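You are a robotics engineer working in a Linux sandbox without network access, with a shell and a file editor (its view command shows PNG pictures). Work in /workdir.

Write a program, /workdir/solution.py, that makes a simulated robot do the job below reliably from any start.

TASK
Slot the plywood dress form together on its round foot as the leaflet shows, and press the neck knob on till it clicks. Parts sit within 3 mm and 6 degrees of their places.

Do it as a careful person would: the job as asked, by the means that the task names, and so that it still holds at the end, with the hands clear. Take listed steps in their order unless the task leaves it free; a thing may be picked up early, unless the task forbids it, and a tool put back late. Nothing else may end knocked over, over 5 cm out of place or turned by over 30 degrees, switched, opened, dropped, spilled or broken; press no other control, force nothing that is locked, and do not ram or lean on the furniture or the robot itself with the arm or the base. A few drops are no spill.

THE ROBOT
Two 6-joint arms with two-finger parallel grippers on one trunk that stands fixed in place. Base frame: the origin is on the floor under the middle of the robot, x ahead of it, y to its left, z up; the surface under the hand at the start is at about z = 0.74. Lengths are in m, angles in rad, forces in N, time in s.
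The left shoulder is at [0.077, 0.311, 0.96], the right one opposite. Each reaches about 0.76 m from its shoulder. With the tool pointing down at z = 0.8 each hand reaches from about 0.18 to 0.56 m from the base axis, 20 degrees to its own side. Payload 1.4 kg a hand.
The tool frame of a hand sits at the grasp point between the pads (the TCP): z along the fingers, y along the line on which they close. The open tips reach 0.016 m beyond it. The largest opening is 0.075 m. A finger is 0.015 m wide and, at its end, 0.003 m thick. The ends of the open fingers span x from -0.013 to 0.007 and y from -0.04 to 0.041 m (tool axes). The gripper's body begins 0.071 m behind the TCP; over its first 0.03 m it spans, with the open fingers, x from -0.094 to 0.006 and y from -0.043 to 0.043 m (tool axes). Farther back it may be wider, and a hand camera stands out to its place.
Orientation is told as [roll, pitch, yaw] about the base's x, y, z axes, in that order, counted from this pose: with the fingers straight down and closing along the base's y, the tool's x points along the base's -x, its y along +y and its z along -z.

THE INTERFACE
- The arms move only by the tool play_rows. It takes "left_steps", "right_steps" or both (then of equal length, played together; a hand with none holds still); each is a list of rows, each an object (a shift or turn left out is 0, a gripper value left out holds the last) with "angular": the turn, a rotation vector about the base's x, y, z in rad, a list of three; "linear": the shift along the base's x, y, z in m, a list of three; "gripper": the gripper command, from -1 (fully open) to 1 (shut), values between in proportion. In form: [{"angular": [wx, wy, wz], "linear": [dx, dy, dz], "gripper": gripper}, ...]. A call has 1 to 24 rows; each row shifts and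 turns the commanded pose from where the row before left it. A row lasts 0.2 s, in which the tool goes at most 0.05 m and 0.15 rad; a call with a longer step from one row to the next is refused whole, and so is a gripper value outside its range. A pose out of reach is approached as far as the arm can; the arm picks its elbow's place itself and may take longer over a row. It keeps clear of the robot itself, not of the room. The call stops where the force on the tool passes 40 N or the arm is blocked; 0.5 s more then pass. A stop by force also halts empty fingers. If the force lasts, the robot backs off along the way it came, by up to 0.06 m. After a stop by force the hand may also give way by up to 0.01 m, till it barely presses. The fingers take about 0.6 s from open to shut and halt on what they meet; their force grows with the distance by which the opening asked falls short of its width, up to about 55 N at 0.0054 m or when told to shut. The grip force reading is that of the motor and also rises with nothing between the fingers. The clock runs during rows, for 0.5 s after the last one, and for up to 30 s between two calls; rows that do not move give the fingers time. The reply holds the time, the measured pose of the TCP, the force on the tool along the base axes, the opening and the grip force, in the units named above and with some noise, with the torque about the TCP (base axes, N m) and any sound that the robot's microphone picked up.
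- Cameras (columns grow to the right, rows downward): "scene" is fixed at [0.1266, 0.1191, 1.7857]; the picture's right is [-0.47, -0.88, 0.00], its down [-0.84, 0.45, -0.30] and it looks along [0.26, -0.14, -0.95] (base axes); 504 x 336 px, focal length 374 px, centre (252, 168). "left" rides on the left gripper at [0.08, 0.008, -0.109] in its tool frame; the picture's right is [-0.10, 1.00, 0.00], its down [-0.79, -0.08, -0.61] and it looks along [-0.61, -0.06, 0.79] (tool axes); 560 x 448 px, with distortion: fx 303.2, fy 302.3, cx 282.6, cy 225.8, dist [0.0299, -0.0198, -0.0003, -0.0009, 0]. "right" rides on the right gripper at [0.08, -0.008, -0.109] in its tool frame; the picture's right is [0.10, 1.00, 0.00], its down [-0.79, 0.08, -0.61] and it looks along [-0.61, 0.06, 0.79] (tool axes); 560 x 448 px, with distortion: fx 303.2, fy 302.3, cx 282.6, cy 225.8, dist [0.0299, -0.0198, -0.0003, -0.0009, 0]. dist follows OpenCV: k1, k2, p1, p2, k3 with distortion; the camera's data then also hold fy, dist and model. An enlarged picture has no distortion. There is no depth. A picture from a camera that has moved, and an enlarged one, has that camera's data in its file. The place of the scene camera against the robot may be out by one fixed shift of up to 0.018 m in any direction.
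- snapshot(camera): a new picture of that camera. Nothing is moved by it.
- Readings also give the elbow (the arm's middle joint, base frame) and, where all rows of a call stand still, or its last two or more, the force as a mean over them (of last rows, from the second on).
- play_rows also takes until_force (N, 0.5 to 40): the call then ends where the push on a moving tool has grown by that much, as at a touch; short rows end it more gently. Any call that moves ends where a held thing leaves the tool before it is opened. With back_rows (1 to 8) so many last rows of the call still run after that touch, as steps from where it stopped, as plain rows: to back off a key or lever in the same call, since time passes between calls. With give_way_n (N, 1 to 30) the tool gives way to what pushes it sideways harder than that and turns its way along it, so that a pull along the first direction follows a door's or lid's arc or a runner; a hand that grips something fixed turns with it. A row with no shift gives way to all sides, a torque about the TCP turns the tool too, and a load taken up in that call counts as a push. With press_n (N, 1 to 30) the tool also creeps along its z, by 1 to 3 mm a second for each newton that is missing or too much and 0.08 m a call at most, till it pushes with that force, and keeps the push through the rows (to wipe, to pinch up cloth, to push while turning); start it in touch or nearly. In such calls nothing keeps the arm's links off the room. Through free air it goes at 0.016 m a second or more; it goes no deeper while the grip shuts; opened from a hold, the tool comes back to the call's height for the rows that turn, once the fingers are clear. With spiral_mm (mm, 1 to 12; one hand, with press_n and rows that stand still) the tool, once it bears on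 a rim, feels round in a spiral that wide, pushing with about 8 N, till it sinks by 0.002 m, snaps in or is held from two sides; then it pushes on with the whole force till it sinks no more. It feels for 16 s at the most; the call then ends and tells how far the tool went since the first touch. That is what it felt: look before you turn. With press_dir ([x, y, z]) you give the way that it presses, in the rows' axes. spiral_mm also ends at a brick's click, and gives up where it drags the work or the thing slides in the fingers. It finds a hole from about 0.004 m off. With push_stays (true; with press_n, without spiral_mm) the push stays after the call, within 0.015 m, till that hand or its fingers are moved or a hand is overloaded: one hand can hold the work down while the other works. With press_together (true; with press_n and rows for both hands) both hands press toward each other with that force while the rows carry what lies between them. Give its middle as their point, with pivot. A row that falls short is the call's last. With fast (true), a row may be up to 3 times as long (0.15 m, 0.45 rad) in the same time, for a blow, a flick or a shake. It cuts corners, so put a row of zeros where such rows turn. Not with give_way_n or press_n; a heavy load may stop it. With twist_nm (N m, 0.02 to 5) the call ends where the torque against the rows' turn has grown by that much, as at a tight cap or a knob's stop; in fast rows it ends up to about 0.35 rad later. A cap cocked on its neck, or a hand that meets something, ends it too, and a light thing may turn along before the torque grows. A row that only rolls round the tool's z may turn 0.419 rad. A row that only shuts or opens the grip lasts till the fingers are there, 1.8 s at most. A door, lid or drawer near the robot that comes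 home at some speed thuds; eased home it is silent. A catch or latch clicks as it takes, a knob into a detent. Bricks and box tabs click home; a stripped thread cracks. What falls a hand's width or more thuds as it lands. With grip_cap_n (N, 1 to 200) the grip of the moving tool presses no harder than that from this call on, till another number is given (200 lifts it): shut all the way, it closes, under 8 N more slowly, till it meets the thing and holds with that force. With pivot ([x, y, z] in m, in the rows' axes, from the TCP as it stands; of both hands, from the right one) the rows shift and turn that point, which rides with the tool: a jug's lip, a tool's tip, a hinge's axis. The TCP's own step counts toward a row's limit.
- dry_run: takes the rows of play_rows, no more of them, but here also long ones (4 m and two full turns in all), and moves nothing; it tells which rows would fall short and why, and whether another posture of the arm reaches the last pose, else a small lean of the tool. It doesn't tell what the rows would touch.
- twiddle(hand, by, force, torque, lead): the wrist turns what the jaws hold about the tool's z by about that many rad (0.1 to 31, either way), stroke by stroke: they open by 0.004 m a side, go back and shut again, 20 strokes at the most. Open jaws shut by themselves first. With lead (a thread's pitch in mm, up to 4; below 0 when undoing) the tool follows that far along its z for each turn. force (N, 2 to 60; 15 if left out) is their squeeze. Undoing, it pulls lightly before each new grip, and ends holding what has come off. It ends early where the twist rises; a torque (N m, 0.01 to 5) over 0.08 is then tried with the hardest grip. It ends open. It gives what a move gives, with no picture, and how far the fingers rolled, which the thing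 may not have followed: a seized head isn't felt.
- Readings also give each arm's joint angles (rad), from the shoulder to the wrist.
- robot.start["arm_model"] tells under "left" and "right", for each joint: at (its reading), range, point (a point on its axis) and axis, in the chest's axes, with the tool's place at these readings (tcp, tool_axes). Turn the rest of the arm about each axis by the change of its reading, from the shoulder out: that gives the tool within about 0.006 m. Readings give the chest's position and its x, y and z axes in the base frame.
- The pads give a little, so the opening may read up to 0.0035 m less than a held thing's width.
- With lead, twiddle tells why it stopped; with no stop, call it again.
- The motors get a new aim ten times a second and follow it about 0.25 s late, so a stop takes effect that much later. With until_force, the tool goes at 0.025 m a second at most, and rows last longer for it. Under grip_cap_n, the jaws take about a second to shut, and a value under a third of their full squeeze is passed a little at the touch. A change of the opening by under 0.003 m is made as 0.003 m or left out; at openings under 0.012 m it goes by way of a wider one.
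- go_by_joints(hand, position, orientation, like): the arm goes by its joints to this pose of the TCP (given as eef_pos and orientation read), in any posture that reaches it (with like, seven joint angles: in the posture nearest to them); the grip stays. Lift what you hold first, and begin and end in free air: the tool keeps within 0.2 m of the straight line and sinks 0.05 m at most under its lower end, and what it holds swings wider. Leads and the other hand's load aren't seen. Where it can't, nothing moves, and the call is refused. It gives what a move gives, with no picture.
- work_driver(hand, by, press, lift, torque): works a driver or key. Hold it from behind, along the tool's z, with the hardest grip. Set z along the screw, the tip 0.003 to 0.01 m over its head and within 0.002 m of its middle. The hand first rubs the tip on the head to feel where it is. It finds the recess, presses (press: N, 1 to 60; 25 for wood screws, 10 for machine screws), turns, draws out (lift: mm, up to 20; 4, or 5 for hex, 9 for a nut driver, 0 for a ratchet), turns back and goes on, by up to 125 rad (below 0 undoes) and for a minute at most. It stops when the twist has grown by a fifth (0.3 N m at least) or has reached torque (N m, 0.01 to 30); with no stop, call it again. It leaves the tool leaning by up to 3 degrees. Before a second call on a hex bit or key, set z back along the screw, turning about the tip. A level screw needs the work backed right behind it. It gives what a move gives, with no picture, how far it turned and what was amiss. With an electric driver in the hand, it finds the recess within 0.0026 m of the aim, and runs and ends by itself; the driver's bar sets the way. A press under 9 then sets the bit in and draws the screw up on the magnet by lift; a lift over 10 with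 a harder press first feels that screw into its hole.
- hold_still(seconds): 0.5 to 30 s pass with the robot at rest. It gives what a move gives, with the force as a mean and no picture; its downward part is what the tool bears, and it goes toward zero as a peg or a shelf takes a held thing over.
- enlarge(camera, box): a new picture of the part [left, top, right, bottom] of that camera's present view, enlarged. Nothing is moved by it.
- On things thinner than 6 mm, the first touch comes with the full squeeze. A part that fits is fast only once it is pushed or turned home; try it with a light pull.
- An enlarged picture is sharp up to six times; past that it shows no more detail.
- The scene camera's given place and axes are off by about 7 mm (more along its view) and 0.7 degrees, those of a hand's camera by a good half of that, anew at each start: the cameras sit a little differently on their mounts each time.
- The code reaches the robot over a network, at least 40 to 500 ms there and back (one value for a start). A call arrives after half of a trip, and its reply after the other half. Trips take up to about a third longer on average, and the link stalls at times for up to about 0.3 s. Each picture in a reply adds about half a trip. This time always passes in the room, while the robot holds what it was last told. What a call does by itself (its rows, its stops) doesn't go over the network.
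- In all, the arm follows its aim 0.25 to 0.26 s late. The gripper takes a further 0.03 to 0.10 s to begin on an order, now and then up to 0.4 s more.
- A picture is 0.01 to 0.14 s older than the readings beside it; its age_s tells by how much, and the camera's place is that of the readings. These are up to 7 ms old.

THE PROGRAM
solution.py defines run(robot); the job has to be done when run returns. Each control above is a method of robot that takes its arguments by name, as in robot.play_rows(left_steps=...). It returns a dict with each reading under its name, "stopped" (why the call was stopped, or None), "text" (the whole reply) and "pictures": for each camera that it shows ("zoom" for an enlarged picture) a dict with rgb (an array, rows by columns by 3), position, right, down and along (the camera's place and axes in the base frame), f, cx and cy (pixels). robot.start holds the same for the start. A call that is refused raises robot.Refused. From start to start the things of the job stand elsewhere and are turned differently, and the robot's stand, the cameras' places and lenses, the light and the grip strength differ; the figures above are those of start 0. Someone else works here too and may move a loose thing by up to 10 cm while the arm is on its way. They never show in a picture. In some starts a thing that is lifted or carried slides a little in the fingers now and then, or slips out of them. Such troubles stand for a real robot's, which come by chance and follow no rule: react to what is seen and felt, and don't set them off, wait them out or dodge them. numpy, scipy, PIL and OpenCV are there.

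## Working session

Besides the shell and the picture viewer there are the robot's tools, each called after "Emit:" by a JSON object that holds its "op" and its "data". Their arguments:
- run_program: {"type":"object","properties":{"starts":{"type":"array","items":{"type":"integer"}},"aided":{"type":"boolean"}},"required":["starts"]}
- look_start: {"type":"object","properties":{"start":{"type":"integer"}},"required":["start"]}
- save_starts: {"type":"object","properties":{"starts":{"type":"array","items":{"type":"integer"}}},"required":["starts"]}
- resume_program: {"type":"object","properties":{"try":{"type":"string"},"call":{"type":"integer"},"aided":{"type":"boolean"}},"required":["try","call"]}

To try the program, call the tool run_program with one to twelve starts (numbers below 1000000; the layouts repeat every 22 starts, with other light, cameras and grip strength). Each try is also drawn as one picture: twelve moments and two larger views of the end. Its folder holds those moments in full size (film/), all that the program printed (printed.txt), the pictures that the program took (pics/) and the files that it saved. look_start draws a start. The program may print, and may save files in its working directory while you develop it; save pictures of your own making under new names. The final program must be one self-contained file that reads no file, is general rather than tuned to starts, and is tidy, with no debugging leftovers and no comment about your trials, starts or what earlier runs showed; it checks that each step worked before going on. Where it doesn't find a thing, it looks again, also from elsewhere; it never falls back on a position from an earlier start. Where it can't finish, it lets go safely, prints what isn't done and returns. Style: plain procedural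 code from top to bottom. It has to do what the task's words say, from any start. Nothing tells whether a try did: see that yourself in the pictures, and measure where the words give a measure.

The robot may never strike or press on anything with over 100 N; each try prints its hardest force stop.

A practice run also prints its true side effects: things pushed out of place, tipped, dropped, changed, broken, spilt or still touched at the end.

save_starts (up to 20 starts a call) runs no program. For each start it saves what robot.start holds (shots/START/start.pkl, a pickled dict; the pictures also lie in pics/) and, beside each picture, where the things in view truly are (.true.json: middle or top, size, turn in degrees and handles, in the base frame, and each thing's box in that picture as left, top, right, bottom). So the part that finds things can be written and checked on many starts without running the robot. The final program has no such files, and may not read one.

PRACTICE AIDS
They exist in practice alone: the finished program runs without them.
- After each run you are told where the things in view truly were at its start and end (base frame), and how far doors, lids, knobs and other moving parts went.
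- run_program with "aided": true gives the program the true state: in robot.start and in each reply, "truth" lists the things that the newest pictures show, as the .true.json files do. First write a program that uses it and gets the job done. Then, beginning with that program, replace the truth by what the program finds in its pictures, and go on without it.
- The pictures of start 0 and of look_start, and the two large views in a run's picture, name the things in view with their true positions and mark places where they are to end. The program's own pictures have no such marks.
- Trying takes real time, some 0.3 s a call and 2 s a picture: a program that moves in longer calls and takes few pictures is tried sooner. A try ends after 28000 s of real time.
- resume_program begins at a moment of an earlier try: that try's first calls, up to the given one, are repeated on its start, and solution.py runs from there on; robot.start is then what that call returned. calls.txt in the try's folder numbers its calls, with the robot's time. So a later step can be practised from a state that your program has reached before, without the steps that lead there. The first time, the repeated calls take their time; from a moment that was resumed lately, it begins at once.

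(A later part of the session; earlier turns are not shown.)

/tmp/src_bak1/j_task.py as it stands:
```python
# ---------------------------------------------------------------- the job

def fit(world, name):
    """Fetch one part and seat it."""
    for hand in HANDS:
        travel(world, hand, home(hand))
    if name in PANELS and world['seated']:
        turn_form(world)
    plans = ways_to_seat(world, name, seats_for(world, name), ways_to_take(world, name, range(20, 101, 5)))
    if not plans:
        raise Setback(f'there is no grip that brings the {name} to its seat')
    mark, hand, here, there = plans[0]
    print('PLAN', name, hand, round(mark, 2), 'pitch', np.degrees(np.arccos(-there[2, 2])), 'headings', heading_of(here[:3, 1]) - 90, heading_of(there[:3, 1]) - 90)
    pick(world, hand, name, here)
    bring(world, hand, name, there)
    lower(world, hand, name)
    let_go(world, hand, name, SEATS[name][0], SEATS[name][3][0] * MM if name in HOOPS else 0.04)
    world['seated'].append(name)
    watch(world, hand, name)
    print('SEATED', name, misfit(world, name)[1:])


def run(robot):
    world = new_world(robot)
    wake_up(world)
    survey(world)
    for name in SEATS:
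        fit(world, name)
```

```bash
cd /workdir/dev; cat src/f_motion.py src/g_finding.py
```

```text
# ---------------------------------------------------------------- motion

def play(world, hand, rows):
    """Run rows in calls of an allowed length and keep track of the commanded pose; returns the last reply."""
    for k in range(0, len(rows), 24):
        reply = world['robot'].play_rows(**{hand + '_steps': rows[k:k + 24]})
        world['reply'] = {**world['reply'], **reply}
        for each in HANDS:
            note_tool(world, each, read_pose(world['reply'], each))
        if reply['stopped']:
            break
    aim = world['aim'][hand]
    for row in rows:
        aim = pose(spin(row.get('angular', 0 * X)) @ aim[:3, :3], aim[:3, 3] + row.get('linear', 0))
    world['aim'][hand] = world['told'][hand] if reply['stopped'] else aim
    return reply


def row_between(A, B, share=1):
    rotation = Rotation.from_matrix(B[:3, :3] @ A[:3, :3].T).as_rotvec()
    return {'linear': ((B - A)[:3, 3] * share).tolist(), 'angular': (rotation * share).tolist()}


def rows_between(A, B, step):
    distance, angle = apart(A, B)
    count = int(max(distance * MM / step, np.radians(angle) / min(4 * step, 0.14))) + 1
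    return [row_between(A, B, 1 / count)] * count


def follow(poses, step):
    return [row for A, B in zip(poses, poses[1:]) for row in rows_between(A, B, step)]


def set_fingers(world, hand, opening):
    """Ask for an opening and return the one reached."""
    order = float(np.clip(1 - 2 * opening / WIDEST, -1, 1))
    return play(world, hand, [{'gripper': order}])[hand + '_opening']


def lag(world, hand):
    """How many mm the tool is short of its command; the soft arm presses with a newton for every four."""
    return apart(world['told'][hand], world['aim'][hand])[0]


def slacken(world, hand):
    """Take the command back to where the tool is, so that it presses on nothing."""
    play(world, hand, rows_between(world['aim'][hand], world['told'][hand], 0.01))
    world['aim'][hand] = world['told'][hand]


def move(world, hand, rows, leeway=15):
    """Play rows and make sure that the hand followed them and still has its load."""
    stopped, name = play(world, hand, rows)['stopped'], held_by(world, hand)
    if name and world['reply'][hand + '_opening'] < 0.003:
        forget(world, name)
        raise Setback(f'the {name} slipped out of the fingers')
    if stopped or lag(world, hand) > leeway:
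        slacken(world, hand)
        raise Setback(f'the {hand} hand was held up')


def aim_for(world, hand, T):
    """The reading at which the tool truly has this pose."""
    return arm_chain(hand, joints_for(world, hand, T)[0])[2]


def nudge(world, hand, T, step=0.007, leeway=15):
    """Move the tool straight to a true pose."""
    move(world, hand, rows_between(world['told'][hand], aim_for(world, hand, T), step), leeway)


def settle(world, hand, T, tolerance, point=np.zeros(3)):
    """Bring a point of the tool within so many mm of where this pose has it, always from above.

    Friction holds each joint short of its aim, but by the same amount after every descent.
    """
    for gain in (1, 1, 0.8, 0.8, 0.6, 0.6):
        told, aim = world['told'][hand], aim_for(world, hand, T)
        error = (apply(aim, point) - apply(told, point)) * [1, 1, 0.3] / MM
        if np.linalg.norm(error) < tolerance and apart(told, aim)[1] < 0.2 + tolerance:
            break
        leaning = max(0, (told - world['aim'][hand])[2, 3] - 0.005)
        aim = shifted(told @ from_twist(gain * to_twist(inverse(told) @ aim)), Z * leaning)
        over = shifted(aim, Z * 0.01)
        move(world, hand, rows_between(told, over, 0.008) + rows_between(over, aim, 0.003))


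def rise(world, hand, height):
    nudge(world, hand, shifted(where(world, hand), Z * height))


def other_hand(hand):
    return next(each for each in HANDS if each != hand)


def surroundings(world, hand, ignore=(), sweep=0):
    """What a hand has to keep clear of: the solids of the things, and as balls the other arm, which may sink by the sweep."""
    other = other_hand(hand)
    solids = [(inverse(where(world, name)), solid, middle(world, name), radius_of(name)) for name in things(world)
              if name not in ignore and world['parent'][name] != hand for solid in SHAPES[name]['solids']]
    joints = arm_chain(other, arm_joints(other, world['told'][other])[0])[0]
    arm = np.c_[np.r_[np.linspace(joints[2], joints[3], 6), joints[4:5]], np.full(7, 0.045)]
    balls = gripper_balls(world['reply'][other + '_opening'])
    balls = np.r_[thinned(balls, 50), BALLS]
    balls = np.r_[arm, np.c_[apply(where(world, other), balls[:, :3]), balls[:, 3] + 0.015]]
    return solids, np.concatenate([balls - [0, 0, depth, 0] for depth in np.arange(0, sweep + 0.02, 0.03)])


def clearance(around, balls, T):
    """How far balls that ride with the tool at this pose stay from the table and all around."""
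    solids, other_arm = around
    points, radii = apply(T, balls[:, :3]), balls[:, 3]
    gap = (points[:, 2] - radii).min() - TABLE
    for into, solid, centre, radius in solids:
        near = np.linalg.norm(points - centre, axis=1) - radii - radius < gap
        if near.any():
            gap = min(gap, (solid_distance(solid, apply(into, points[near])) - radii[near]).min())
    few = np.r_[0:len(points):17, np.nonzero(radii > 0.02)[0]]
    between = np.linalg.norm(points[few, None] - other_arm[:, :3], axis=2) - radii[few, None] - other_arm[:, 3]
    return min(gap, between.min())


def hand_balls(world, hand):
    """The hand as it is now, with what it holds."""
    balls, name = gripper_balls(world['reply'][hand + '_opening']), held_by(world, hand)
    if not name:
        return balls
    load = apply(relative(world, hand, name)[0], thinned(SHAPES[name]['edges'], 200)[:, :3])
    return np.r_[balls, np.c_[load, np.zeros(len(load))]]


def home(hand):
    return pose(tool_axes(0, 20), (0.29, 0.42 * HANDS[hand], 0.99))


def route(world, hand, stops):
    """Joint readings along the way through these poses, or None if one of them is out of reach."""
    corners, path = [joints_for(world, hand, T) for T in stops], []
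    if any(margin < 0.002 and apart(T, stops[0])[0] > 1 for T, (_, margin) in zip(stops, corners)):
        return None
    for (a, _), (b, _) in zip(corners, corners[1:]):
        count = int(np.ceil(np.abs((b - a) * [0.55, 0.5, 0.45, 0.3, 0.2, 0.13]).max() / 0.012))
        path += list(np.linspace(a, b, count + 1)[1:])
    return path or [corners[-1][0]]


def raised(T, height):
    return shifted(T, Z * max(0, height - T[2, 3]))


def detours(hand, start, goal):
    """Stops to try between two poses: across at the height of the higher one, at others, by way of home, at random."""
    level = min(max(start[2, 3], goal[2, 3]), 0.99) * (np.linalg.norm((goal - start)[:2, 3]) > 0.03)
    for between in ([], [home(hand)]):
        for height in sorted([level, 0, *np.arange(0.85, 1.1, 0.04)], key=lambda height: abs(height - level - 0.005)):
            yield [raised(start, height), *between, raised(goal, height)]
    for _ in range(80):
        up, down = (raised(T, RANDOM.uniform(0.75, 1)) for T in (start, goal))
        out, back = (shifted(T, RANDOM.normal(0, (0.06, 0.06, 0.02)) + 0.2 * (home(hand) - T)[:3, 3]) for T in (up, down))
        yield [up, out, back, down]


def clear_ways(world, hand, goal):
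    """Ways to a pose that gain room as they leave its ends: first the roomy ones, then the tight ones."""
    start, around, balls = where(world, hand), surroundings(world, hand), hand_balls(world, hand)
    ends, tight = [(T[:3, 3], clearance(around, balls, T)) for T in (start, goal)], []
    for stops in detours(hand, start, goal):
        path, least = route(world, hand, [start, *stops, goal]), 1
        for T in (true_tool(world, hand, joints) for joints in path or ()):
            scant, ample = (min([most] + [gap - less + slope * np.linalg.norm(T[:3, 3] - end) for end, gap in ends])
                            for most, less, slope in ((0.012, 0.003, 0.1), (0.025, 0.001, 0.2)))
            least = min(least, (clearance(around, balls, T) - scant) / (ample - scant))
            if least < 0:
                break
        if path and least >= 0:
            way = [world['told'][hand]] + [arm_chain(hand, joints)[2] for joints in path[::-2][::-1]]
            if least >= 1:
                yield way
            else:
                tight.append((least, way))
    yield from (way for _, way in sorted(tight, key=lambda entry: -entry[0]))


def arms_meet(world, hand, way, sweep):
    """Whether the robot would meet itself on this way, or at its end while the other hand sinks by the sweep."""
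    other, way = other_hand(hand), list(thinned(np.array(way), 14))
    way.append(shifted(way[-1], unit((world['told'][other] - way[-1])[:3, 3]) * 0.015 * (sweep > 0)))
    own = [row_between(A, B) for A, B in zip(way, way[1:])]
    sinking = [{'linear': [0, 0, step]} for step in [0.012] + [-(sweep + 0.015) / 4] * 4 if sweep]
    rows = {hand + '_steps': own + [{}] * len(sinking), other + '_steps': [{}] * len(own) + sinking}
    return 'would meet' in world['robot'].dry_run(**rows)['text']


def free_way(world, hand, goal, sweep=0):
    ways = islice(clear_ways(world, hand, goal), 3 if sweep else 8)
    return next((way for way in ways if not arms_meet(world, hand, way, sweep)), None)


def travel(world, hand, goal):
    way = free_way(world, hand, goal)
    if way is None:
        raise Setback(f'the {hand} hand has no free way')
    move(world, hand, follow(way, 0.035))
    settle(world, hand, goal, 4)


def go_home(world, hands=HANDS):
    """Take the empty hands out of the way, the higher one first."""
    for hand in sorted(hands, key=lambda hand: -world['told'][hand][2, 3]):
        if not held_by(world, hand) and apart(where(world, hand), home(hand))[0] > 15:
            travel(world, hand, home(hand))


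def face_spot(world, hand, spot, distance, elevation, headings, sweep=0):
    """Bring a hand's camera to look at a spot, as nearly from this elevation and one of these headings as it can."""
    around, balls = surroundings(world, hand, sweep=sweep), hand_balls(world, hand)
    options = [(min(abs(wrapped(heading - wish)) for wish in headings) / 25 + abs(up - elevation) / 20 + farther / 0.04,
                heading, up, distance + farther)
               for heading in range(-110, 111, 10) for up in range(10, 71, 10) for farther in (0, 0.04, 0.1, 0.18)]
    if world['reply'][hand + '_opening'] < WIDEST - 0.003 and not held_by(world, hand):
        set_fingers(world, hand, WIDEST)
    for _, heading, up, away in sorted(options):
        axes = tool_axes(heading, 67 - up)
        T = pose(axes, spot - away * turn(Z, heading) @ turn(Y, up) @ X - axes @ world['mount'][hand][:3, 3])
        if joints_for(world, hand, T)[1] > 0.012 and clearance(around, balls, T) > 0.025:
            way = free_way(world, hand, T, sweep)
            if way:
                return move(world, hand, follow(way, 0.035))
    raise Setback(f'the {hand} camera cannot be brought to look')


def azimuth(hand, spot):
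    return heading_of(spot - shoulder(hand))


# ---------------------------------------------------------------- finding things

# Spots that together show the part of the table within reach.
SPOTS = [np.array([x, y, TABLE + 0.02]) for x in (0.54, 0.38) for y in (0.05, 0.3, -0.2, -0.42)]


def rests(name, tumbled):
    """The ways a thing may lie: its axes, the height of what it lies on, its leeway in degrees and mm, is it racked."""
    yaws = [turn(Z, angle) for angle in range(0, 360, 15)]
    if name == 'foot':
        return [(R, 0, 0.05, 0.3, False) for R in yaws[:6]]
    if name in BOARDS:
        return [(turn(Z, angle), 0, 0.05, 0.3, False) for angle in range(0, 180, 10)]
    if name in HOOPS:
        return [(np.eye(3), 8, 8, 8, False) if tumbled else (np.eye(3), 16, 0.3, 0.5, False)]
    if name == 'knob':
        tipped = [R @ turn(Y, tilt) for tilt in (90, 138) for R in yaws] + [R @ turn(Y, 22) for R in yaws[::3]]
        return [(R, 4, 8, 5, False) for R in [np.eye(3), turn(Y, 180)] + tipped]
    lopsided = name == 'narrow bodice'
    flat = [(R @ turn(X, tilt), 5, 10, 8, False) for R in yaws for tilt in (90, -90)[:1 + lopsided]]
    return flat if tumbled else [(R, 8, 1, 0.5, True) for R in yaws[:12 + 12 * lopsided]]


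def guesses_on_table(world, view, name, tumbled=False):
    """For each way of lying, the place in the view where colour and outline fit best; the best ones first."""
    into, colour = inverse(where(world, view['camera'])), likeness(view, SHAPES[name]['colour'])
    step, found = max(0.0025, radius_of(name) / 10), []
    grid = np.mgrid[0.26:0.71:step, -0.6:0.6:step, 0:1].reshape(3, -1).T
    for other in things(world):
        distance = np.linalg.norm((grid - middle(world, other))[:, :2], axis=1)
        if other in BOARDS.get(name, ()):
            grid = grid[distance < 0.13]
        elif other != name and other not in BOARDS:
            grid = grid[distance > 0.4 * radius_of(other)]
    spots = apply(into, grid + Z * (TABLE + 0.014))
    reach = 2 * int(0.5 * radius_of(name) * view['f'] / np.median(np.abs(spots[:, 2]))) + 9
    grid = grid[in_picture(view, spots, -20) & (look_up(cv2.dilate(colour, np.ones((reach, reach))), project(view, spots)) > 0.6)]
    if name == 'knob':
        grid = grid[in_sight(view, apply(into, grid + Z * (TABLE + 0.018)), screens(world, view['camera'], name))]
    for axes, floor, lean, rise, racked in rests(name, tumbled) if len(grid) else ():
        centre = grid.mean(0)
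        T = lying(name, axes, centre + Z * (TABLE + floor * MM))
        edges, skin = facing(name, into @ T, racked)
        if len(skin) < 5:
            continue
        shifts = ((grid - centre) @ into[:3, :3].T)[:, None].astype(np.float32)
        hues = look_up(colour, project(view, apply(into @ T, thinned(skin, 13)[:, :3]).astype(np.float32) + shifts)).mean(1)
        keep, edges = np.nonzero(hues > 0.4)[0], thinned(edges, 70)
        if len(keep):
            blur = max(1.5, 0.7 * step * view['f'] / (into @ T)[2, 3])
            marks = np.minimum(hues[keep], 0.8) * nearness(view, apply(into @ T, edges[:, :3]) + shifts[keep],
                                                           edge_normals(into @ T, edges, shifts[keep])[1], blur)
            found.append((marks.max(), shifted(T, grid[keep[marks.argmax()]] - centre), lean, rise, racked))
    found.sort(key=lambda entry: -entry[0])
    return [entry[1:] for entry in found if entry[0] > 0.3]


def guesses_on_form(world, name):
    """Poses in and above a part's seat, each with its leeway."""
    seats = seats_for(world, name)[:2 if name in ('short skirt', 'narrow bodice') else 1]
    return [(shifted(seat, Z * height), 2 + 5 * (height > 0), 2 + 6 * (height > 0), False)
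            for seat in seats for height in np.arange(0, hover_of(name), 0.015)]


def find_in(world, view, name, guesses, least_share):
    """Try guesses of a thing's pose against a view and take in the best; true if it was there."""
    camera, matches = view['camera'], []
    into, others = inverse(where(world, camera)), screens(world, camera, name)
    for T, lean, rise, racked in guesses:
        centre, play = apply(T, middle_of(name)), 1.5 + radius_of(name) / 12 / MM
        match = measure(view, name, into @ T, about(T, centre, (lean + 2.5, lean + 2.5, 8, play, play, rise + 4)),
                        racked, others)
        mark = match['support'] * min(1, match['colour'] / 0.7)
        if mark > 0.7 and match['share'] > least_share and match['skin'] > 10:
            matches.append((mark, match, T, about(T, centre, (lean, lean, 30, 50, 50, rise)), racked))
    if not matches:
        return False
    _, match, T, covariance, racked = max(matches, key=lambda entry: entry[0])
    put(world, name, T, None, covariance)
    absorb(world, camera, name, match['pose'], match['noise'])
    (world['racked'].add if racked else world['racked'].discard)(name)
    return True


def find(world, view, name, tumbled=False):
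    """Search the table in a view for a thing; how the small knob lies is told from an enlarged picture."""
    guesses, tried = guesses_on_table(world, view, name, tumbled), []
    if name != 'knob':
        return find_in(world, view, name, guesses[:4], 0.5 if name in BOARDS else 0.65)
    for spot in (apply(guess[0], middle_of(name)) for guess in guesses):
        if len(tried) < 3 and all(np.linalg.norm(spot - other) > 0.02 for other in tried):
            tried.append(spot)
            close = take_view(world, view['camera'].split()[0], star(spot, 0.035))
            if find_in(world, close, name, guesses_on_table(world, close, name)[:12], 0.75):
                return True
    return False


def form(world):
    return ['foot', *world['seated']]


def find_form(world, view, stood):
    """Search a view for the foot with all that sits on it, around where it stood; true if most of it was there."""
    camera, guesses = view['camera'], []
    grid = np.mgrid[-0.12:0.121:0.004, -0.12:0.121:0.004, 0:1].reshape(3, -1).T
    shifts = (grid @ where(world, camera)[:3, :3])[:, None]
    for angle in range(-90, 90, 10):
        world['local']['foot'], marks = swivel(stood[:3, 3], angle) @ stood, -abs(angle) / 3000
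        for name in form(world):
            T = relative(world, camera, name)[0]
            edges = thinned(visible(view, name, T, False, screens(world, camera, name))[0], 50)
            if len(edges):
                near = nearness(view, apply(T, edges[:, :3]) + shifts, edge_normals(T, edges, shifts)[1], 3)
                marks = marks + near / len(form(world))
        guesses.append((np.max(marks), shifted(where(world, 'foot'), grid[np.argmax(marks)])))
    for _, T in sorted(guesses, key=lambda guess: -guess[0])[:3]:
        put(world, 'foot', T, None, about(T, T[:3, 3], (0.05, 0.05, 5, 5, 5, 0.5)))
        if sum(observe(world, view, name) for name in form(world)) > 0.6 * len(form(world)):
            return True
    world['local']['foot'] = stood
    return False


def forget(world, name):
    world['last_seen'][name] = middle(world, name)
    del world['local'][name]


def view_spot(world, source, spot, radius):
    """A view of the table round a spot, from above."""
    if source in HANDS:
        go_home(world, [other_hand(source)])
        face_spot(world, source, spot, 0.18 + radius, 50, [azimuth(source, spot) / 2])
    view = take_view(world, source, spot + np.r_[np.c_[circle(radius, 12), np.zeros(12)], [(X + Z) * radius * 0.65]])
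    for name in things(world):
        observe(world, view, name)
    return view


def free_hands(world, spot):
    """The hands that hold nothing, the nearer one to a spot first."""
    return sorted((hand for hand in HANDS if not held_by(world, hand)), key=lambda hand: -HANDS[hand] * spot[1])


def survey(world):
    """Look over the table with both hands' cameras until every thing is found."""
    go_home(world)
    order = ('foot', 'tall skirt', 'short skirt', 'wide bodice', 'narrow bodice', *HOOPS, *BOARDS, 'knob')
    for spot in SPOTS:
        missing = [name for name in order if name not in things(world)]
        if set(missing) <= set(BOARDS):
            break
        view = view_spot(world, free_hands(world, spot)[0], spot, 0.18)
        for name in missing:
            if name not in BOARDS or len(set(BOARDS[name]) & set(things(world))) > 1:
                find(world, view, name)


def search(world, name):
    """Look for a lost thing on the form, where it was last seen, then all over the table with either hand."""
    last = world['last_seen'].get(name, SPOTS[0])
    if name in SEATS and np.linalg.norm((last - middle(world, 'foot'))[:2]) < 0.08:
        for hand in free_hands(world, last):
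            spot = seat_of(world, name)[:3, 3] + Z * hover_of(name) / 2
            go_home(world, [other_hand(hand)])
            face_spot(world, hand, spot, 0.3, 30, [azimuth(hand, spot)])
            view = take_view(world, hand, star(spot, 0.1))
            for each in form(world):
                observe(world, view, each)
            if find_in(world, view, name, guesses_on_form(world, name), 0.35):
                return
    near = np.clip(last, (0.34, -0.5, 0), (0.62, 0.5, TABLE + 0.02))
    for choice, radius in ((0, 0.13), (-1, 0.18)):
        for spot in [near] + sorted(SPOTS, key=lambda spot: np.linalg.norm(spot - near)):
            view = view_spot(world, free_hands(world, spot)[choice * (abs(spot[1]) < 0.25)], spot, radius)
            if find(world, view, name) or name in PANELS + HOOPS and find(world, view, name, True):
                return
    raise Setback(f'the {name} cannot be found')


def search_form(world):
    """Find the foot anew after it was moved."""
    if not world['seated']:
        forget(world, 'foot')
        return search(world, 'foot')
    stood = where(world, 'foot')
    for hand in free_hands(world, stood[:3, 3]):
        spot = stood[:3, 3] + Z * 0.05
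        go_home(world, [other_hand(hand)])
        face_spot(world, hand, spot, 0.42, 45, [azimuth(hand, spot)])
        if find_form(world, take_view(world, hand, star(spot, 0.18)), stood):
            return
    raise Setback('the form cannot be found')


def free_spots(world, hand, radius):
    """Bare spots of the table in front of a hand, the roomiest and handiest first."""
    spots = np.mgrid[0.35:0.52:0.04, -0.3:0.31:0.04, TABLE:1].reshape(3, -1).T
    view = view_spot(world, 'scene', spots.mean(0), 0.32)
    seen = apply(inverse(where(world, 'scene')), spots)
    bare = look_up(view['distances'].min(0), project(view, seen)) * seen[:, 2] / view['f']
    room = np.min([solid_distance(solid, apply(into, spots)) for into, solid, _, _ in surroundings(world, hand)[0]], axis=0)
    marks = np.minimum(room, radius + 0.07) + np.minimum(bare, radius + 0.02) - np.abs(spots[:, 1] - 0.1 * HANDS[hand]) / 10
    return spots[np.argsort(-marks)]


def wake_up(world):
    """Note each camera's lens and calibrate those on the hands."""
    for source in ('scene', *HANDS):
        picture = world['robot'].start['pictures'][source]
        world['lens'][source] = dict(f=picture['f'], centre=np.array([picture['cx'], picture['cy']]),
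                                     size=np.array(picture['rgb'].shape[1::-1]), white=white_of(picture))
        if source in HANDS and not calibrate_camera(world, source, picture):
            print(f'the {source} camera could not be calibrated')
```

```bash
cd /workdir/dev; cat src/h_grips.py src/i_handling.py
```

```text
# ---------------------------------------------------------------- seats and grips

# In the leaflet's order: what each part sits on, how high and turned how far, and the heights above
# that seat at which it is lined up anew because another pair of edges is about to meet.
SEATS = {
    'short skirt': ('foot', -12, 0, (16, 6, 0)),
    'tall skirt': ('short skirt', 0, 90, (106, 85, 61, 38, 16, 0)),
    'large hoop': ('tall skirt', 28, 0, (103, 28, 9, 0)),
    'middle hoop': ('tall skirt', 54, 0, (77, 26, 9, 0)),
    'small hoop': ('tall skirt', 78, 0, (53, 24, 9, 0)),
    'wide bodice': ('tall skirt', 102, 90, (28, 16, 0)),
    'narrow bodice': ('wide bodice', 24, 90, (68, 44, 28, 0)),
    'knob': ('wide bodice', 76, 0, (16, 2)),
}
# The point between the pads as its distance from the part's axis and its height, and the width there.
HOLDS = {'short skirt': (0, 68, 58), 'tall skirt': (0, 117, 26), 'wide bodice': (0, 86.5, 16),
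         'narrow bodice': (0, 63, 16), 'large hoop': (47.8, 3, 12), 'middle hoop': (36.8, 3, 12),
         'small hoop': (0, 3, 64), 'knob': (0, 11, 26)}
HOVER = 0.010
PITCHES = range(-100, 101, 5)


def symmetry(name):
    """The least turn about its own axis that leaves a part as good as it was."""
    return 180 if name in PANELS else 90 if name == 'foot' else 0.01


def variants(name, T):
    step = max(symmetry(name), 10)
    return [T @ pose(turn(Z, angle)) for angle in np.arange(0, 360, step)]


def nearest_variant(name, T, near):
    """The pose T turned about its axis, as far as the part's symmetry allows, toward another."""
    R = T[:3, :3].T @ near[:3, :3]
    angle = np.degrees(np.arctan2(R[1, 0] - R[0, 1], R[0, 0] + R[1, 1]))
    return T @ pose(turn(Z, angle - wrapped(angle, symmetry(name))))


def seat_of(world, name):
    base, height, angle, _ = SEATS[name]
    below = where(world, base) if base == 'foot' or base in world['seated'] else seat_of(world, base)
    seat = below @ pose(turn(Z, angle), Z * height * MM)
    return nearest_variant('foot', seat, where(world, name)) if base == 'foot' and name in things(world) else seat


def seats_for(world, name):
    return variants('foot' if SEATS[name][0] == 'foot' else name, seat_of(world, name))


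def hover_of(name):
    return SEATS[name][3][0] * MM + HOVER


def open_width(name):
    return min(WIDEST, (HOLDS[name][2] + 22) * MM)


def grips(name, pitches):
    """Poses of the tool in a part's frame, by pitch and side; the fingers always close across the part's axis."""
    radius, height, _ = HOLDS[name]
    return {(pitch, side): pose(tool_axes(90, pitch), np.array([side, 0, height]) * MM - tool_axes(90, pitch) @ PAD)
            for pitch in pitches for side in {radius, -radius}}


def off_the_floor(around, balls, T):
    """The tool's pose raised till the fingertips just reach what a low part lies on."""
    gap = clearance(around, balls[balls[:, 2] > 0], T) if T[2, 3] < TABLE + 0.03 else 1
    return shifted(T, Z * np.clip(-gap, 0, 7 * MM))


def ease(world, hand, around, balls, T, lift):
    """From 0 to 1, how well a hand can be at this pose and on the way straight up from it."""
    margin = min(joints_for(world, hand, shifted(T, Z * height))[1] for height in (0, lift))
    if margin < 0.004:
        return 0
    gap = min(clearance(around, balls, shifted(T, Z * height)) for height in (0.005, 0.015, 0.03, lift))
    reach, room = np.tanh(margin / 0.02), np.tanh(max(gap, 0) / 0.004)
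    return 0.8 * min(reach, room) + 0.2 * reach * room


def ways_to_hold(world, name, poses, opening, lift, pitches, hands=HANDS):
    """For each hand and grip, the easiest way of holding the part at one of these poses: its ease and the tool's pose."""
    ways, balls = {}, gripper_balls(opening)
    on_blocks = name in HOOPS and TABLE + 0.012 < poses[0][2, 3] < TABLE + 0.022
    blocks = wrapped(heading_of(where(world, 'hoop board')[:3, 0]), 90) if 'hoop board' in things(world) else 0
    for hand in hands:
        around = surroundings(world, hand, [name])
        for key, G in grips(name, pitches).items():
            tools = [T @ G for T in poses if (T @ G)[2, 2] < 0.3 and abs((T @ G)[2, 1]) < 0.3]
            tools = [T for T in tools if not on_blocks or abs(wrapped(heading_of(T[:3, 1]) - 90 - blocks, 180)) < 12]
            tools = [off_the_floor(around, balls, T) for T in tools if arm_joints(hand, T)[1] > -0.01]
            marks = [ease(world, hand, around, balls, T, lift) * (1 - abs(T[2, 1])) for T in tools]
            if max(marks, default=0) > 0.1:
                ways[hand, key] = max(marks), tools[np.argmax(marks)]
    return ways


def ways_to_take(world, name, pitches, T=None):
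    return ways_to_hold(world, name, variants(name, where(world, name) if T is None else T), open_width(name), 0.04, pitches)


def ways_to_seat(world, name, seats, pitches, hands=HANDS):
    return ways_to_hold(world, name, seats, (HOLDS[name][2] + 2) * MM, hover_of(name), pitches, hands)


def best_way(taking, seating, whim=0):
    """The way of taking a part that serves best at its seat too, and a mark from 0 to 1 for it."""
    marks = {way: (0.9 * min(taking[way][0], seating[way][0]) + 0.1 * max(taking[way][0], seating[way][0]))
             / (1 + abs(way[1][0] - 42) / 80) for way in taking if way in seating}
    way = max(marks, key=lambda way: marks[way] + whim * RANDOM.random(), default=None)
    return way, marks.get(way, 0)


def whim(world):
    """How much chance has a say in a choice: the more, the oftener the present part has gone wrong."""
    return min(0.1 * world['setbacks'].count(len(world['seated'])), 0.4)


def built_up_to(world, name):
    """A copy of the world in which all parts before this one sit in their seats."""
    built = dict(world, local=dict(world['local']), parent=dict(world['parent']), seated=list(world['seated']))
    for each in list(SEATS)[len(world['seated']):list(SEATS).index(name)]:
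        base, height, angle, _ = SEATS[each]
        built['local'][each], built['parent'][each] = pose(turn(Z, angle), Z * height * MM), base
        built['seated'].append(each)
    return built


def prospect(world, name, T, seating):
    """From 0 to 1, how well a part that lies at this pose can be taken and seated."""
    crowding = np.clip(np.linalg.norm((T - where(world, 'foot'))[:2, 3]) / 0.05 - 2, 0.2, 1)
    return crowding * best_way(ways_to_take(world, name, {key[0] for _, key in seating}, T), seating)[1]


def askew(name, axes):
    """How many degrees a part with these axes is from lying so that it can be taken well."""
    tilt = np.degrees(np.arccos(np.clip(axes[2, 1 if name in PANELS else 2], -1, 1)))
    return min(tilt, abs(tilt - (90 if name == 'knob' else 180)))


def lying(name, axes, spot):
    """The pose of a part with these axes that lies on a spot."""
    return pose(axes, spot - axes @ middle_of(name) * [1, 1, 0] - Z * (SHAPES[name]['edges'][:, :3] @ axes[2]).min())


# ---------------------------------------------------------------- handling

def tool_for(world, hand, name, T):
    """The tool's pose that brings the part it holds to this pose."""
    return T @ inverse(relative(world, hand, name)[0])


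def take(world, hand, name, tool):
    """Come down on a part under the hand's own camera and shut the fingers on it."""
    G = inverse(where(world, name)) @ tool
    set_fingers(world, hand, open_width(name))
    travel(world, hand, shifted(tool, Z * 0.04))
    for height in (0.02, 0):
        for _ in range(3):
            if name not in look(world, hand, [name], things(world) if height else ()):
                raise Setback(f'the {name} is not where it was')
            goal = shifted(nearest_variant(name, where(world, name), tool @ inverse(G)) @ G, Z * height)
            if np.linalg.norm((goal - where(world, hand))[:2, 3]) < 0.004:
                break
            settle(world, hand, shifted(goal, Z * 0.02), 1.5)
        nudge(world, hand, goal)
    if name not in HOOPS and look(world, hand, [name]):
        goal = nearest_variant(name, where(world, name), tool @ inverse(G)) @ G
    settle(world, hand, goal, 1)
    width = set_fingers(world, hand, 0)
    if not -5 < width / MM - HOLDS[name][2] < 3:
        set_fingers(world, hand, open_width(name))
        raise Setback(f'the fingers did not close on the {name} as they should')


def lift_clear(world, hand, name, least):
    """Raise a held part by so much, or till it hovers if it is on the form."""
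    _, height, aside, _ = misfit(world, name)
    rise(world, hand, max(least, (hover_of(name) - height * MM) * (aside < 30)))


def pick(world, hand, name, tool):
    """Take a part, lift it clear and see how it sits in the fingers."""
    take(world, hand, name, tool)
    attach(world, name, hand)
    world['P'] += 1.5 ** 2 * unrest(world, name)
    world['racked'].discard(name)
    lift_clear(world, hand, name, 0.04)
    look(world, hand, [name])


def watch(world, hand, name):
    """Look at a part and the form beneath it with the other hand's camera and with the holder's."""
    above = min(where(world, name)[2, 3], seat_of(world, name)[2, 3] + SEATS[name][3][0] * MM) - 0.06
    sights = [look(world, each, [name, SEATS[name][0]], form(world), above) for each in (other_hand(hand), hand)]
    return any(name in seen and len(seen) > 1 for seen in sights)


def misfit(world, name):
    """A part's seat, its height above it and its distance from the seat's axis in mm, and the angle between them."""
    T = where(world, name)
    seat = nearest_variant(name, seat_of(world, name), T)
    offset = (inverse(seat) @ T)[:3, 3] / MM
    return seat, offset[2], np.hypot(*offset[:2]), apart(seat, T)[1]


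def bring(world, hand, name, seat):
    """Carry a part to hover over its seat, and bring the other hand's camera to watch."""
    top = hover_of(name)
    travel(world, hand, tool_for(world, hand, name, shifted(seat, Z * top)))
    heading = heading_of(where(world, hand)[:3, 1]) - 90
    face_spot(world, other_hand(hand), seat[:3, 3] + Z * (top / 2 + 0.02), 0.27, (25, 40, 15)[round(10 * whim(world)) % 3],
              [heading + 60 * HANDS[hand], heading + 120 * HANDS[hand]], top)


def lower(world, hand, name):
    """Lower a part into its seat stop by stop; push on where it rubs, draw back and line it up anew where it jams."""
    stops, level, goes, jams = SEATS[name][3], 0, 0, 0
    for _ in range(40):
        if not watch(world, hand, name):
            raise Setback(f'the {name} cannot be seen over the form')
        seat, height, aside, angle = misfit(world, name)
        print('LOWER', name, level, stops[level], f'h {height:.1f} aside {aside:.2f} angle {angle:.2f} lag {lag(world, hand):.1f}')
        arrived = not level or height < stops[level] + 2.5
        if arrived and level == len(stops) - 1:
            return
        goes += arrived
        lined_up = (level or goes > 1) and aside < 0.8 and angle < 0.8 or goes > (1 if level else 4)
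        if arrived and lined_up:
            level, goes = level + 1, 0
        goal = tool_for(world, hand, name, seat @ pose(place=Z * (stops[level] - (level == len(stops) - 1)) * MM))
        if arrived and not lined_up:
            if lag(world, hand) > 8:
                slacken(world, hand)
            settle(world, hand, goal, 1 if level else 0.6, relative(world, hand, name)[0][:3, 3])
        elif arrived or lag(world, hand) < 12:
            nudge(world, hand, goal, 0.005, 50)
        elif jams < 3:
            level, goes, jams = level - 1, 0, jams + 1
            slacken(world, hand)
            rise(world, hand, max(stops[level] - height, 5) * MM)
        else:
            break
    raise Setback(f'the {name} would not go into its seat')


def let_go(world, hand, name, parent, lift):
    if lag(world, hand) > 5:
        slacken(world, hand)
    attach(world, name, parent)
    set_fingers(world, hand, (HOLDS[name][2] + (5 if HOLDS[name][0] else 14)) * MM)
    world['P'] += unrest(world, name)
    rise(world, hand, lift)


def set_down(world, hand, name):
    """Lay a part on a free spot, turned so that a new grip can bring it to its seat."""
    G, around, balls = relative(world, hand, name)[0], surroundings(world, hand), gripper_balls(open_width(name))
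    built, options = built_up_to(world, name), []
    seating = ways_to_seat(built, name, seats_for(built, name), PITCHES[::2])
    for spot in free_spots(world, hand, radius_of(name))[:16:2]:
        for heading in range(-120, 121, 20):
            turned = [tool_axes(heading, pitch) @ G[:3, :3] for pitch in range(-45, 50, 3)]
            for axes in sorted((R for R in turned if askew(name, R) < 16), key=lambda R: askew(name, R)):
                T = lying(name, axes, spot)
                tool = off_the_floor(around, balls, T @ inverse(G))
                mark = ease(world, hand, around, balls, tool, 0.04)
                if mark > 0.6:
                    mark = prospect(built, name, T, seating) + mark / 5 - askew(name, axes) / 100
                    options.append((mark + whim(world) * RANDOM.random(), tool))
                    break
        if any(mark > 0.7 + whim(world) for mark, _ in options):
            break
    if not options:
        raise Setback(f'there is no way to lay the {name} down')
    mark, tool = max(options, key=lambda option: option[0])
    print('SETDOWN', name, round(mark, 2), tool[:3, 3], round(heading_of(tool[:3, 1]) - 90), round(np.degrees(np.arccos(-tool[2, 2]))))
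    travel(world, hand, shifted(tool, Z * 0.03))
    nudge(world, hand, shifted(tool, -Z * MM), 0.004, 25)
    let_go(world, hand, name, None, 0.06)
    forget(world, name)
    find(world, take_view(world, hand, star(world['last_seen'][name], radius_of(name) + 0.05)), name, True)


def turn_form(world):
    """Turn the foot by its top panel, as little as will do, so that all further panels can be brought to it."""
    handle, pitches = [name for name in world['seated'] if name in PANELS][-1], range(20, 71, 10)
    taking = {name: ways_to_take(world, name, pitches) for name in PANELS if name in things(world) and name not in world['seated']}
    taking = {name: ways or {(hand, (50, 0)): (1, None) for hand in HANDS} for name, ways in taking.items()}
    holding, options = ways_to_take(world, handle, range(30, 61, 10)), []
    for angle in sorted(range(-48, 49, 4), key=abs):
        move = swivel(where(world, 'foot')[:3, 3], angle)
        worst = min(best_way(ways, ways_to_seat(world, name, [move @ T for T in seats_for(world, name)], pitches,
                                                {hand for hand, _ in ways}))[1] for name, ways in taking.items())
        mark, hand, tool = max(((min(mark, 50 * joints_for(world, hand, shifted(move @ T, Z * 0.04))[1]), hand, T)
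                                for (hand, _), (mark, T) in holding.items()), key=lambda way: way[0], default=(0, None, None))
        toll = abs(angle) / 300 + 0.25 * (abs(world['turned'] + angle) > 26) + 0.15
        options.append((min(worst, 3 * mark) - toll if angle else worst, angle, hand, tool))
        if options[-1][0] > 0.55:
            break
    print('TURN', [(round(float(o[0]), 2), o[1]) for o in options])
    _, angle, hand, tool = max(options, key=lambda option: option[0])
    if angle:
        take(world, hand, handle, tool)
        start, foot = where(world, hand), where(world, 'foot')
        moves = [swivel(foot[:3, 3], part) for part in np.linspace(0, angle, abs(angle) // 2 + 1)]
        play(world, hand, follow([aim_for(world, hand, move @ start) for move in moves], 0.01))
        world['local']['foot'], world['turned'] = moves[-1] @ foot, world['turned'] + angle
        loosen(world, 'foot', (0, 0, 2, 2, 2, 0))
        let_go(world, hand, handle, SEATS[handle][0], 0.04)
        if handle not in look(world, hand, [handle, 'foot'], world['seated']):
            raise Setback('the form is not where it was turned to')
        go_home(world)


def press_knob(world):
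    """Grip the knob where it rests on the neck and press it straight down, harder each time, till it clicks."""
    go_home(world)
    ways = ways_to_take(world, 'knob', range(20, 71, 5))
    if not ways:
        raise Setback('there is no grip for pressing the knob')
    hand, grip = max(ways, key=lambda way: ways[way][0] - way[1][0] / 80)
    print('PRESS', hand, grip, ways[hand, grip][0])
    take(world, hand, 'knob', ways[hand, grip][1])
    for force in (18, 23, 29):
        joints = arm_joints(hand, world['told'][hand])[0]
        aims = [arm_chain(hand, joints + pressing(hand, joints) * part)[2] for part in np.linspace(0, force, 12)]
        heard = str(play(world, hand, follow(aims + aims[::-1], 0.045)).get('heard'))
        if 'snap' in heard or 'click' in heard:
            world['clicked'] = True
            break
    let_go(world, hand, 'knob', SEATS['knob'][0], 0.04)
    if not world['clicked']:
        raise Setback('the knob did not click')
```

```bash
cd /workdir/dev; cat src/j_task.py hooks.py
```

```text
# ---------------------------------------------------------------- the job

def pick_to_lay_down(world, name):
    """Pick a part up with a grip by which it can be laid down better."""
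    taking = ways_to_take(world, name, range(-145, 146, 5))
    if not taking:
        raise Setback(f'there is no way to take the {name}')
    way = max(taking, key=lambda way: taking[way][0] - abs(abs(way[1][0]) - 90) / 100 + whim(world) * RANDOM.random())
    print('PLAN lay', name, way, round(taking[way][0], 2), 'heading', round(heading_of(taking[way][1][:3, 1]) - 90), 'tilt', round(np.degrees(np.arccos(where(world, name)[2, 2]))))
    pick(world, way[0], name, taking[way][1])


def lay_down_load(world):
    for hand in HANDS:
        if held_by(world, hand):
            set_down(world, hand, held_by(world, hand))


def ready_knob(world):
    """While the table is still open, lay the knob so that it can be taken safely beside the finished form."""
    for goes_left in (3, 2, 1, 0):
        lay_down_load(world)
        for name in ('foot', 'knob'):
            if name not in things(world):
                search(world, name)
        go_home(world)
        built = built_up_to(world, 'knob')
        seating = ways_to_seat(built, 'knob', seats_for(built, 'knob'), PITCHES)
        print('KNOB', round(prospect(built, 'knob', where(world, 'knob'), seating), 2), middle(world, 'knob'), round(np.degrees(np.arccos(where(world, 'knob')[2, 2]))))
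        if not goes_left or prospect(built, 'knob', where(world, 'knob'), seating) > 0.4:
            return
        pick_to_lay_down(world, 'knob')


def fetch(world, name):
    """Pick a part up, if possible with a grip that serves at its seat."""
    go_home(world)
    if name in PANELS and world['seated']:
        turn_form(world)
    taking = ways_to_take(world, name, PITCHES)
    seating = ways_to_seat(world, name, seats_for(world, name), {key[0] for _, key in taking})
    way, mark = best_way(taking, seating, whim(world))
    if mark < 0.15:
        return pick_to_lay_down(world, name)
    print('PLAN', name, way, round(mark, 2), round(taking[way][0], 2), 'heading', round(heading_of(taking[way][1][:3, 1]) - 90), 'tilt', round(np.degrees(np.arccos(where(world, name)[2, 2]))))
    pick(world, way[0], name, taking[way][1])


def fit(world, hand, name):
    """Seat the part that a hand holds; where its grip does not allow that, lay it down."""
    go_home(world)
    seats, around, balls = seats_for(world, name), surroundings(world, hand), gripper_balls((HOLDS[name][2] + 2) * MM)
    marks = [ease(world, hand, around, balls, tool_for(world, hand, name, T), hover_of(name)) for T in seats]
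    print('FIT', name, round(max(marks), 2))
    if max(marks) < 0.1:
        return set_down(world, hand, name)
    bring(world, hand, name, seats[np.argmax(marks)])
    lower(world, hand, name)
    let_go(world, hand, name, SEATS[name][0], SEATS[name][3][0] * MM if name in HOOPS else 0.04)
    if not watch(world, hand, name) or not sits(world, name):
        attach(world, name, None)
        raise Setback(f'the {name} did not stay in its seat')
    print('SEATED', name, np.array(misfit(world, name)[1:]))
    world['seated'].append(name)


def sits(world, name):
    _, height, aside, angle = misfit(world, name)
    return height < (3.5 if name == 'knob' and not world['clicked'] else 2) and aside < 2.5 and angle < 4


def inspect(world):
    """Look at the form from both sides; returns what was seen of it."""
    seen, spot = set(), middle(world, 'foot') + Z * 0.08
    for hand in free_hands(world, spot):
        go_home(world, [other_hand(hand)])
        face_spot(world, hand, spot, 0.34, 25, [azimuth(hand, spot)])
        seen |= look(world, hand, form(world))
    return seen


def draw_back(world):
    """Take each hand off whatever it was at."""
    for hand in HANDS:
        slacken(world, hand)
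        name = held_by(world, hand)
        if name:
            lift_clear(world, hand, name, 0)
            loosen(world, name, (5, 5, 5, 3, 3, 3))
            look(world, hand, [name])
        elif clearance(surroundings(world, hand), hand_balls(world, hand), where(world, hand)) < 0.02:
            set_fingers(world, hand, world['reply'][hand + '_opening'] + 0.006)
            rise(world, hand, 0.04)


def recover(world, name):
    """Draw the hands back, and find out anew where the form and the part are."""
    draw_back(world)
    if 'foot' not in things(world):
        return
    seen, top = inspect(world), form(world)[-1]
    if len(seen) < len(form(world)) / 2 or 'foot' not in seen and len(seen) < 2:
        search_form(world)
    elif top != 'foot' and len(free_hands(world, Z)) == 2 and not (top in seen and sits(world, top)):
        name = world['seated'].pop()
        attach(world, name, None)
    if name in things(world) and not world['parent'][name]:
        spot = middle(world, name)
        hand = free_hands(world, spot)[0]
        go_home(world, [other_hand(hand)])
        face_spot(world, hand, spot, 0.3, 40, [azimuth(hand, spot) / 2])
        if name not in look(world, hand, [name], form(world)):
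            forget(world, name)


def advance(world, name):
    """Do the next thing that brings a part nearer to its seat."""
    if 'foot' not in things(world):
        search(world, 'foot')
    elif name not in things(world):
        search(world, name)
    elif name in world['seated']:
        press_knob(world)
    elif world['parent'][name] in HANDS:
        fit(world, world['parent'][name], name)
    elif sits(world, name):
        attach(world, name, SEATS[name][0])
        world['seated'].append(name)
    else:
        fetch(world, name)


def report(world):
    """Have a last look at the form and say what is not done."""
    seen = inspect(world) if world['seated'] else set()
    unfitted = [name for name in SEATS if name not in world['seated'] or name in seen and not sits(world, name)]
    unseen = [name for name in world['seated'] if name not in seen]
    for what, names in (('not done: not in its seat', unfitted), ('not confirmed by the last look', unseen)):
        if names:
            print(f'{what}: {", ".join(names)}')
    print('done: the knob has clicked' if world['clicked'] else 'not done: the knob has not clicked')


def attempt(world, step, *arguments):
    """Run a step; true if it went through."""
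    try:
        step(world, *arguments)
        return True
    except (Setback, world['robot'].Refused, np.linalg.LinAlgError) as setback:
        print(f'setback: {setback}')
        world['setbacks'].append(len(world['seated']))
        return False


def run(robot):
    world = new_world(robot)
    wake_up(world)
    attempt(world, survey)
    for _ in range(4):
        if attempt(world, ready_knob):
            break
        attempt(world, recover, 'knob')
    attempt(world, lay_down_load)
    for _ in range(80):
        name = next((name for name in SEATS if name not in world['seated']), 'knob')
        if world['clicked'] or len(world['setbacks']) > 15:
            break
        if not attempt(world, advance, name):
            attempt(world, recover, name)
    for step in (lay_down_load, report, go_home):
        attempt(world, step)


# ================= dev hooks =================
import pickle as _pk, time as _time, copy as _copy, os as _os, traceback as _tb
np.set_printoptions(precision=2, suppress=True, linewidth=200)
_S = dict(n=0, view=None, im=None, t0=_time.time(), truth=None, calls=0)
_LOG = []; _print = print; _F = open('log.txt', 'w')
def print(*a, **k):
    _print(*a, **k, file=_F, flush=True)
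    if a and isinstance(a[0], str) and a[0].startswith(('SETBACK', 'DONE', 'SETDOWN', 'KNOB', 'Traceback', 'SAY', 'not ', 'setback', 'done')): _print(f"[v{_S['n']} c{_S['calls']}]", ' '.join(map(str, a))[-420:])
_TRUE = {'weighted round foot': 'foot', 'short skirt panel': 'short skirt', 'tall skirt panel': 'tall skirt', 'wide bodice panel': 'wide bodice', 'narrow bodice panel': 'narrow bodice', 'large hoop': 'large hoop', 'middle hoop': 'middle hoop', 'small hoop': 'small hoop', 'neck knob': 'knob'}
def _state(world):
    return _copy.deepcopy({k: ({a: b for a, b in v.items() if a not in ('pictures', 'truth', 'arm_model')} if k == 'reply' else v) for k, v in world.items() if k != 'robot'})
def _flush():
    if _S['im'] is not None:
        im = _S['im'][::-1, ::-1] if _S['view']['camera'] != 'scene' else _S['im']
        im = np.ascontiguousarray(im[:, :, ::-1]); cv2.putText(im, str(_S['n']), (3, 22), 0, 0.8, (0, 0, 255), 2)
        cv2.imwrite(f"v{_S['n']:03d}.jpg", im, [cv2.IMWRITE_JPEG_QUALITY, 90])
_make_view, _take_view, _measure, _observe, _find_in, _play = make_view, take_view, measure, observe, find_in, play
def make_view(picture, camera, white):
    _S['pic'] = picture
    return _make_view(picture, camera, white)
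def take_view(world, source, points):
    view = _take_view(world, source, points); _flush()
    _S['n'] += 1; _S['calls'] += 1; _S['view'] = view; _S['im'] = view['rgb'].copy()
    _pk.dump((dict(_state(world), truth=_S['truth']), _S['pic'], source), open(f"w{_S['n']:03d}.pkl", 'wb'))
    print(f"-- view {_S['n']} {source} f={view['f']:.0f} call {_S['calls']} t={_time.time() - _S['t0']:.0f}")
    return view
def measure(view, name, T, covariance, racked, others):
    m = _measure(view, name, T, covariance, racked, others); _S['m'] = m; _S.setdefault('ms', []).append((round(float(m['support']), 2), round(float(m['colour']), 2), round(float(m['share']), 2)))
    return m
def _draw(world, view, name, T, colour):
    if _S['im'] is None: return
    E = visible(view, name, T, name in world['racked'], screens(world, view['camera'], name))[0]
    for u, v in project(view, apply(T, E[:, :3])): cv2.circle(_S['im'], (int(u * 16), int(v * 16)), 6, colour, -1, cv2.LINE_AA, 4)
_take_in = take_in
def take_in(world, camera, name, match):
    _S['m'] = match; return _take_in(world, camera, name, match)
def observe(world, view, name, doubts=(0.7, 3)):
    _S['ms'] = []; T0 = relative(world, view['camera'], name)[0]; ok = _observe(world, view, name, doubts); m = _S['m']
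    if 'pose' in m:
        e = to_twist(inverse(T0) @ m['pose']); _draw(world, view, name, m['pose'], (0, 0, 255) if ok else (255, 0, 0))
        print(f"   {'saw ' if ok else 'MISS'} {name} n{len(_S['ms'])} sup {m['support']:.2f} col {m['colour']:.2f} share {m['share']:.2f} off", np.degrees(e[:3]), e[3:] * 1000)
    return ok
def find_in(world, view, name, *a):
    _S['ms'] = []; t = _time.time(); ok = _find_in(world, view, name, *a)
    if ok: _draw(world, view, name, relative(world, view['camera'], name)[0], (0, 255, 0))
    if ok or _S['ms']: print(f"   {'FOUND' if ok else 'no'} {name}", _S['ms'], f'{_time.time() - t:.1f}s', *([middle(world, name) * 1000, round(np.degrees(np.arccos(where(world, name)[2, 2])))] if ok else []))
    return ok
_arms_meet = arms_meet
def arms_meet(world, hand, way, sweep):
    r = _arms_meet(world, hand, way, sweep); _S['calls'] += 1
    if 'short' in _S['dry']: print('   DRY', hand, r, _S['dry'][:300].replace('\n', ' | '))
    return r
def play(world, hand, rows, **options):
    r = _play(world, hand, rows, **options); _S['calls'] += (len(rows) + 23) // 24
    s = sum(np.array(x.get('linear', [0, 0, 0.])) for x in rows) * 1000
    print(f"   play {hand} {len(rows)} rows", s, rows[-1].get('gripper', ''), 'at', np.array(r[hand + '_eef_pos']) * 1000, 'F', r[hand + '_contact_force'], 'open', r[hand + '_opening'], f'lag {lag(world, hand):.0f}', r['stopped'] or '', r.get('heard') or '')
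    return r
def _report(world):
    for t in world['robot'].start.get('truth', []):
        n = _TRUE.get(t['name'])
        if n in things(world): print('  start truth', n, (middle(world, n) - t['centre']) * 1000, t['tilt'])
    for h in HANDS: print(h, 'joints', np.degrees(world['x'][SLOTS[h + ' joints']]), 'cam', world['x'][SLOTS[h + ' camera']][3:] * 1000, 'base', np.degrees(world['x'][SLOTS[h + ' base']][:3]), world['x'][SLOTS[h + ' base']][3:] * 1000)
_new_world, _run = new_world, run
class _Proxy:
    def __init__(self, robot): self._r = robot
    def __getattr__(self, k):
        f = getattr(self._r, k)
        if k == 'dry_run':
            def d(**kw):
                r = f(**kw); _S['dry'] = r['text']; return r
            return d
        if k not in ('enlarge', 'snapshot'): return f
        def g(**kw):
            r = f(**kw); _S['truth'] = {_TRUE.get(t['name']): t for t in r.get('truth', [])}; return r
        return g
_watch = watch
def watch(world, hand, name):
    ok = _watch(world, hand, name); t = _S['truth']; base = SEATS[name][0]
    if t and name in t and base in t:
        d = np.array(t[name]['centre']) - t[base]['centre']; R = where(world, name)[:3, :3]
        print('   TRUE-ERR (part axes)', (middle(world, name) - middle(world, base) - d) @ R * 1000, 'true rel', d @ R * 1000, 'tilts', t[name]['tilt'], t[base]['tilt'])
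    return ok
def _resume(robot, run, n=None):
    world = _pk.load(open(f'/workdir/runs/{run}/' + (f'w{n:03d}.pkl' if n else 'wend.pkl'), 'rb'))
    world = world[0] if n else world
    world['robot'] = _Proxy(robot); _S['world'] = world; _S['n'] = 500
    if 'lens' not in world:
        world['lens'] = {s: dict(f=374. if s == 'scene' else 303.2, centre=np.array((252., 168) if s == 'scene' else (282.6, 225.8)), size=np.array((504, 336) if s == 'scene' else (560, 448)), white=world['white'][s]) for s in world['white']}
    return world
def new_world(robot):
    _S['world'] = _new_world(_Proxy(robot)); return _S['world']
def run(robot):
    try: (_test if '_test' in globals() else _run)(robot)
    except Exception: print(_tb.format_exc())
    finally: _flush(); _pk.dump(_state(_S['world']), open('wend.pkl', 'wb')); _print('views', _S['n'], 'calls', _S['calls'], 'real', round(_time.time() - _S['t0']), 'sim', _S['world']['reply']['time_s'])
```

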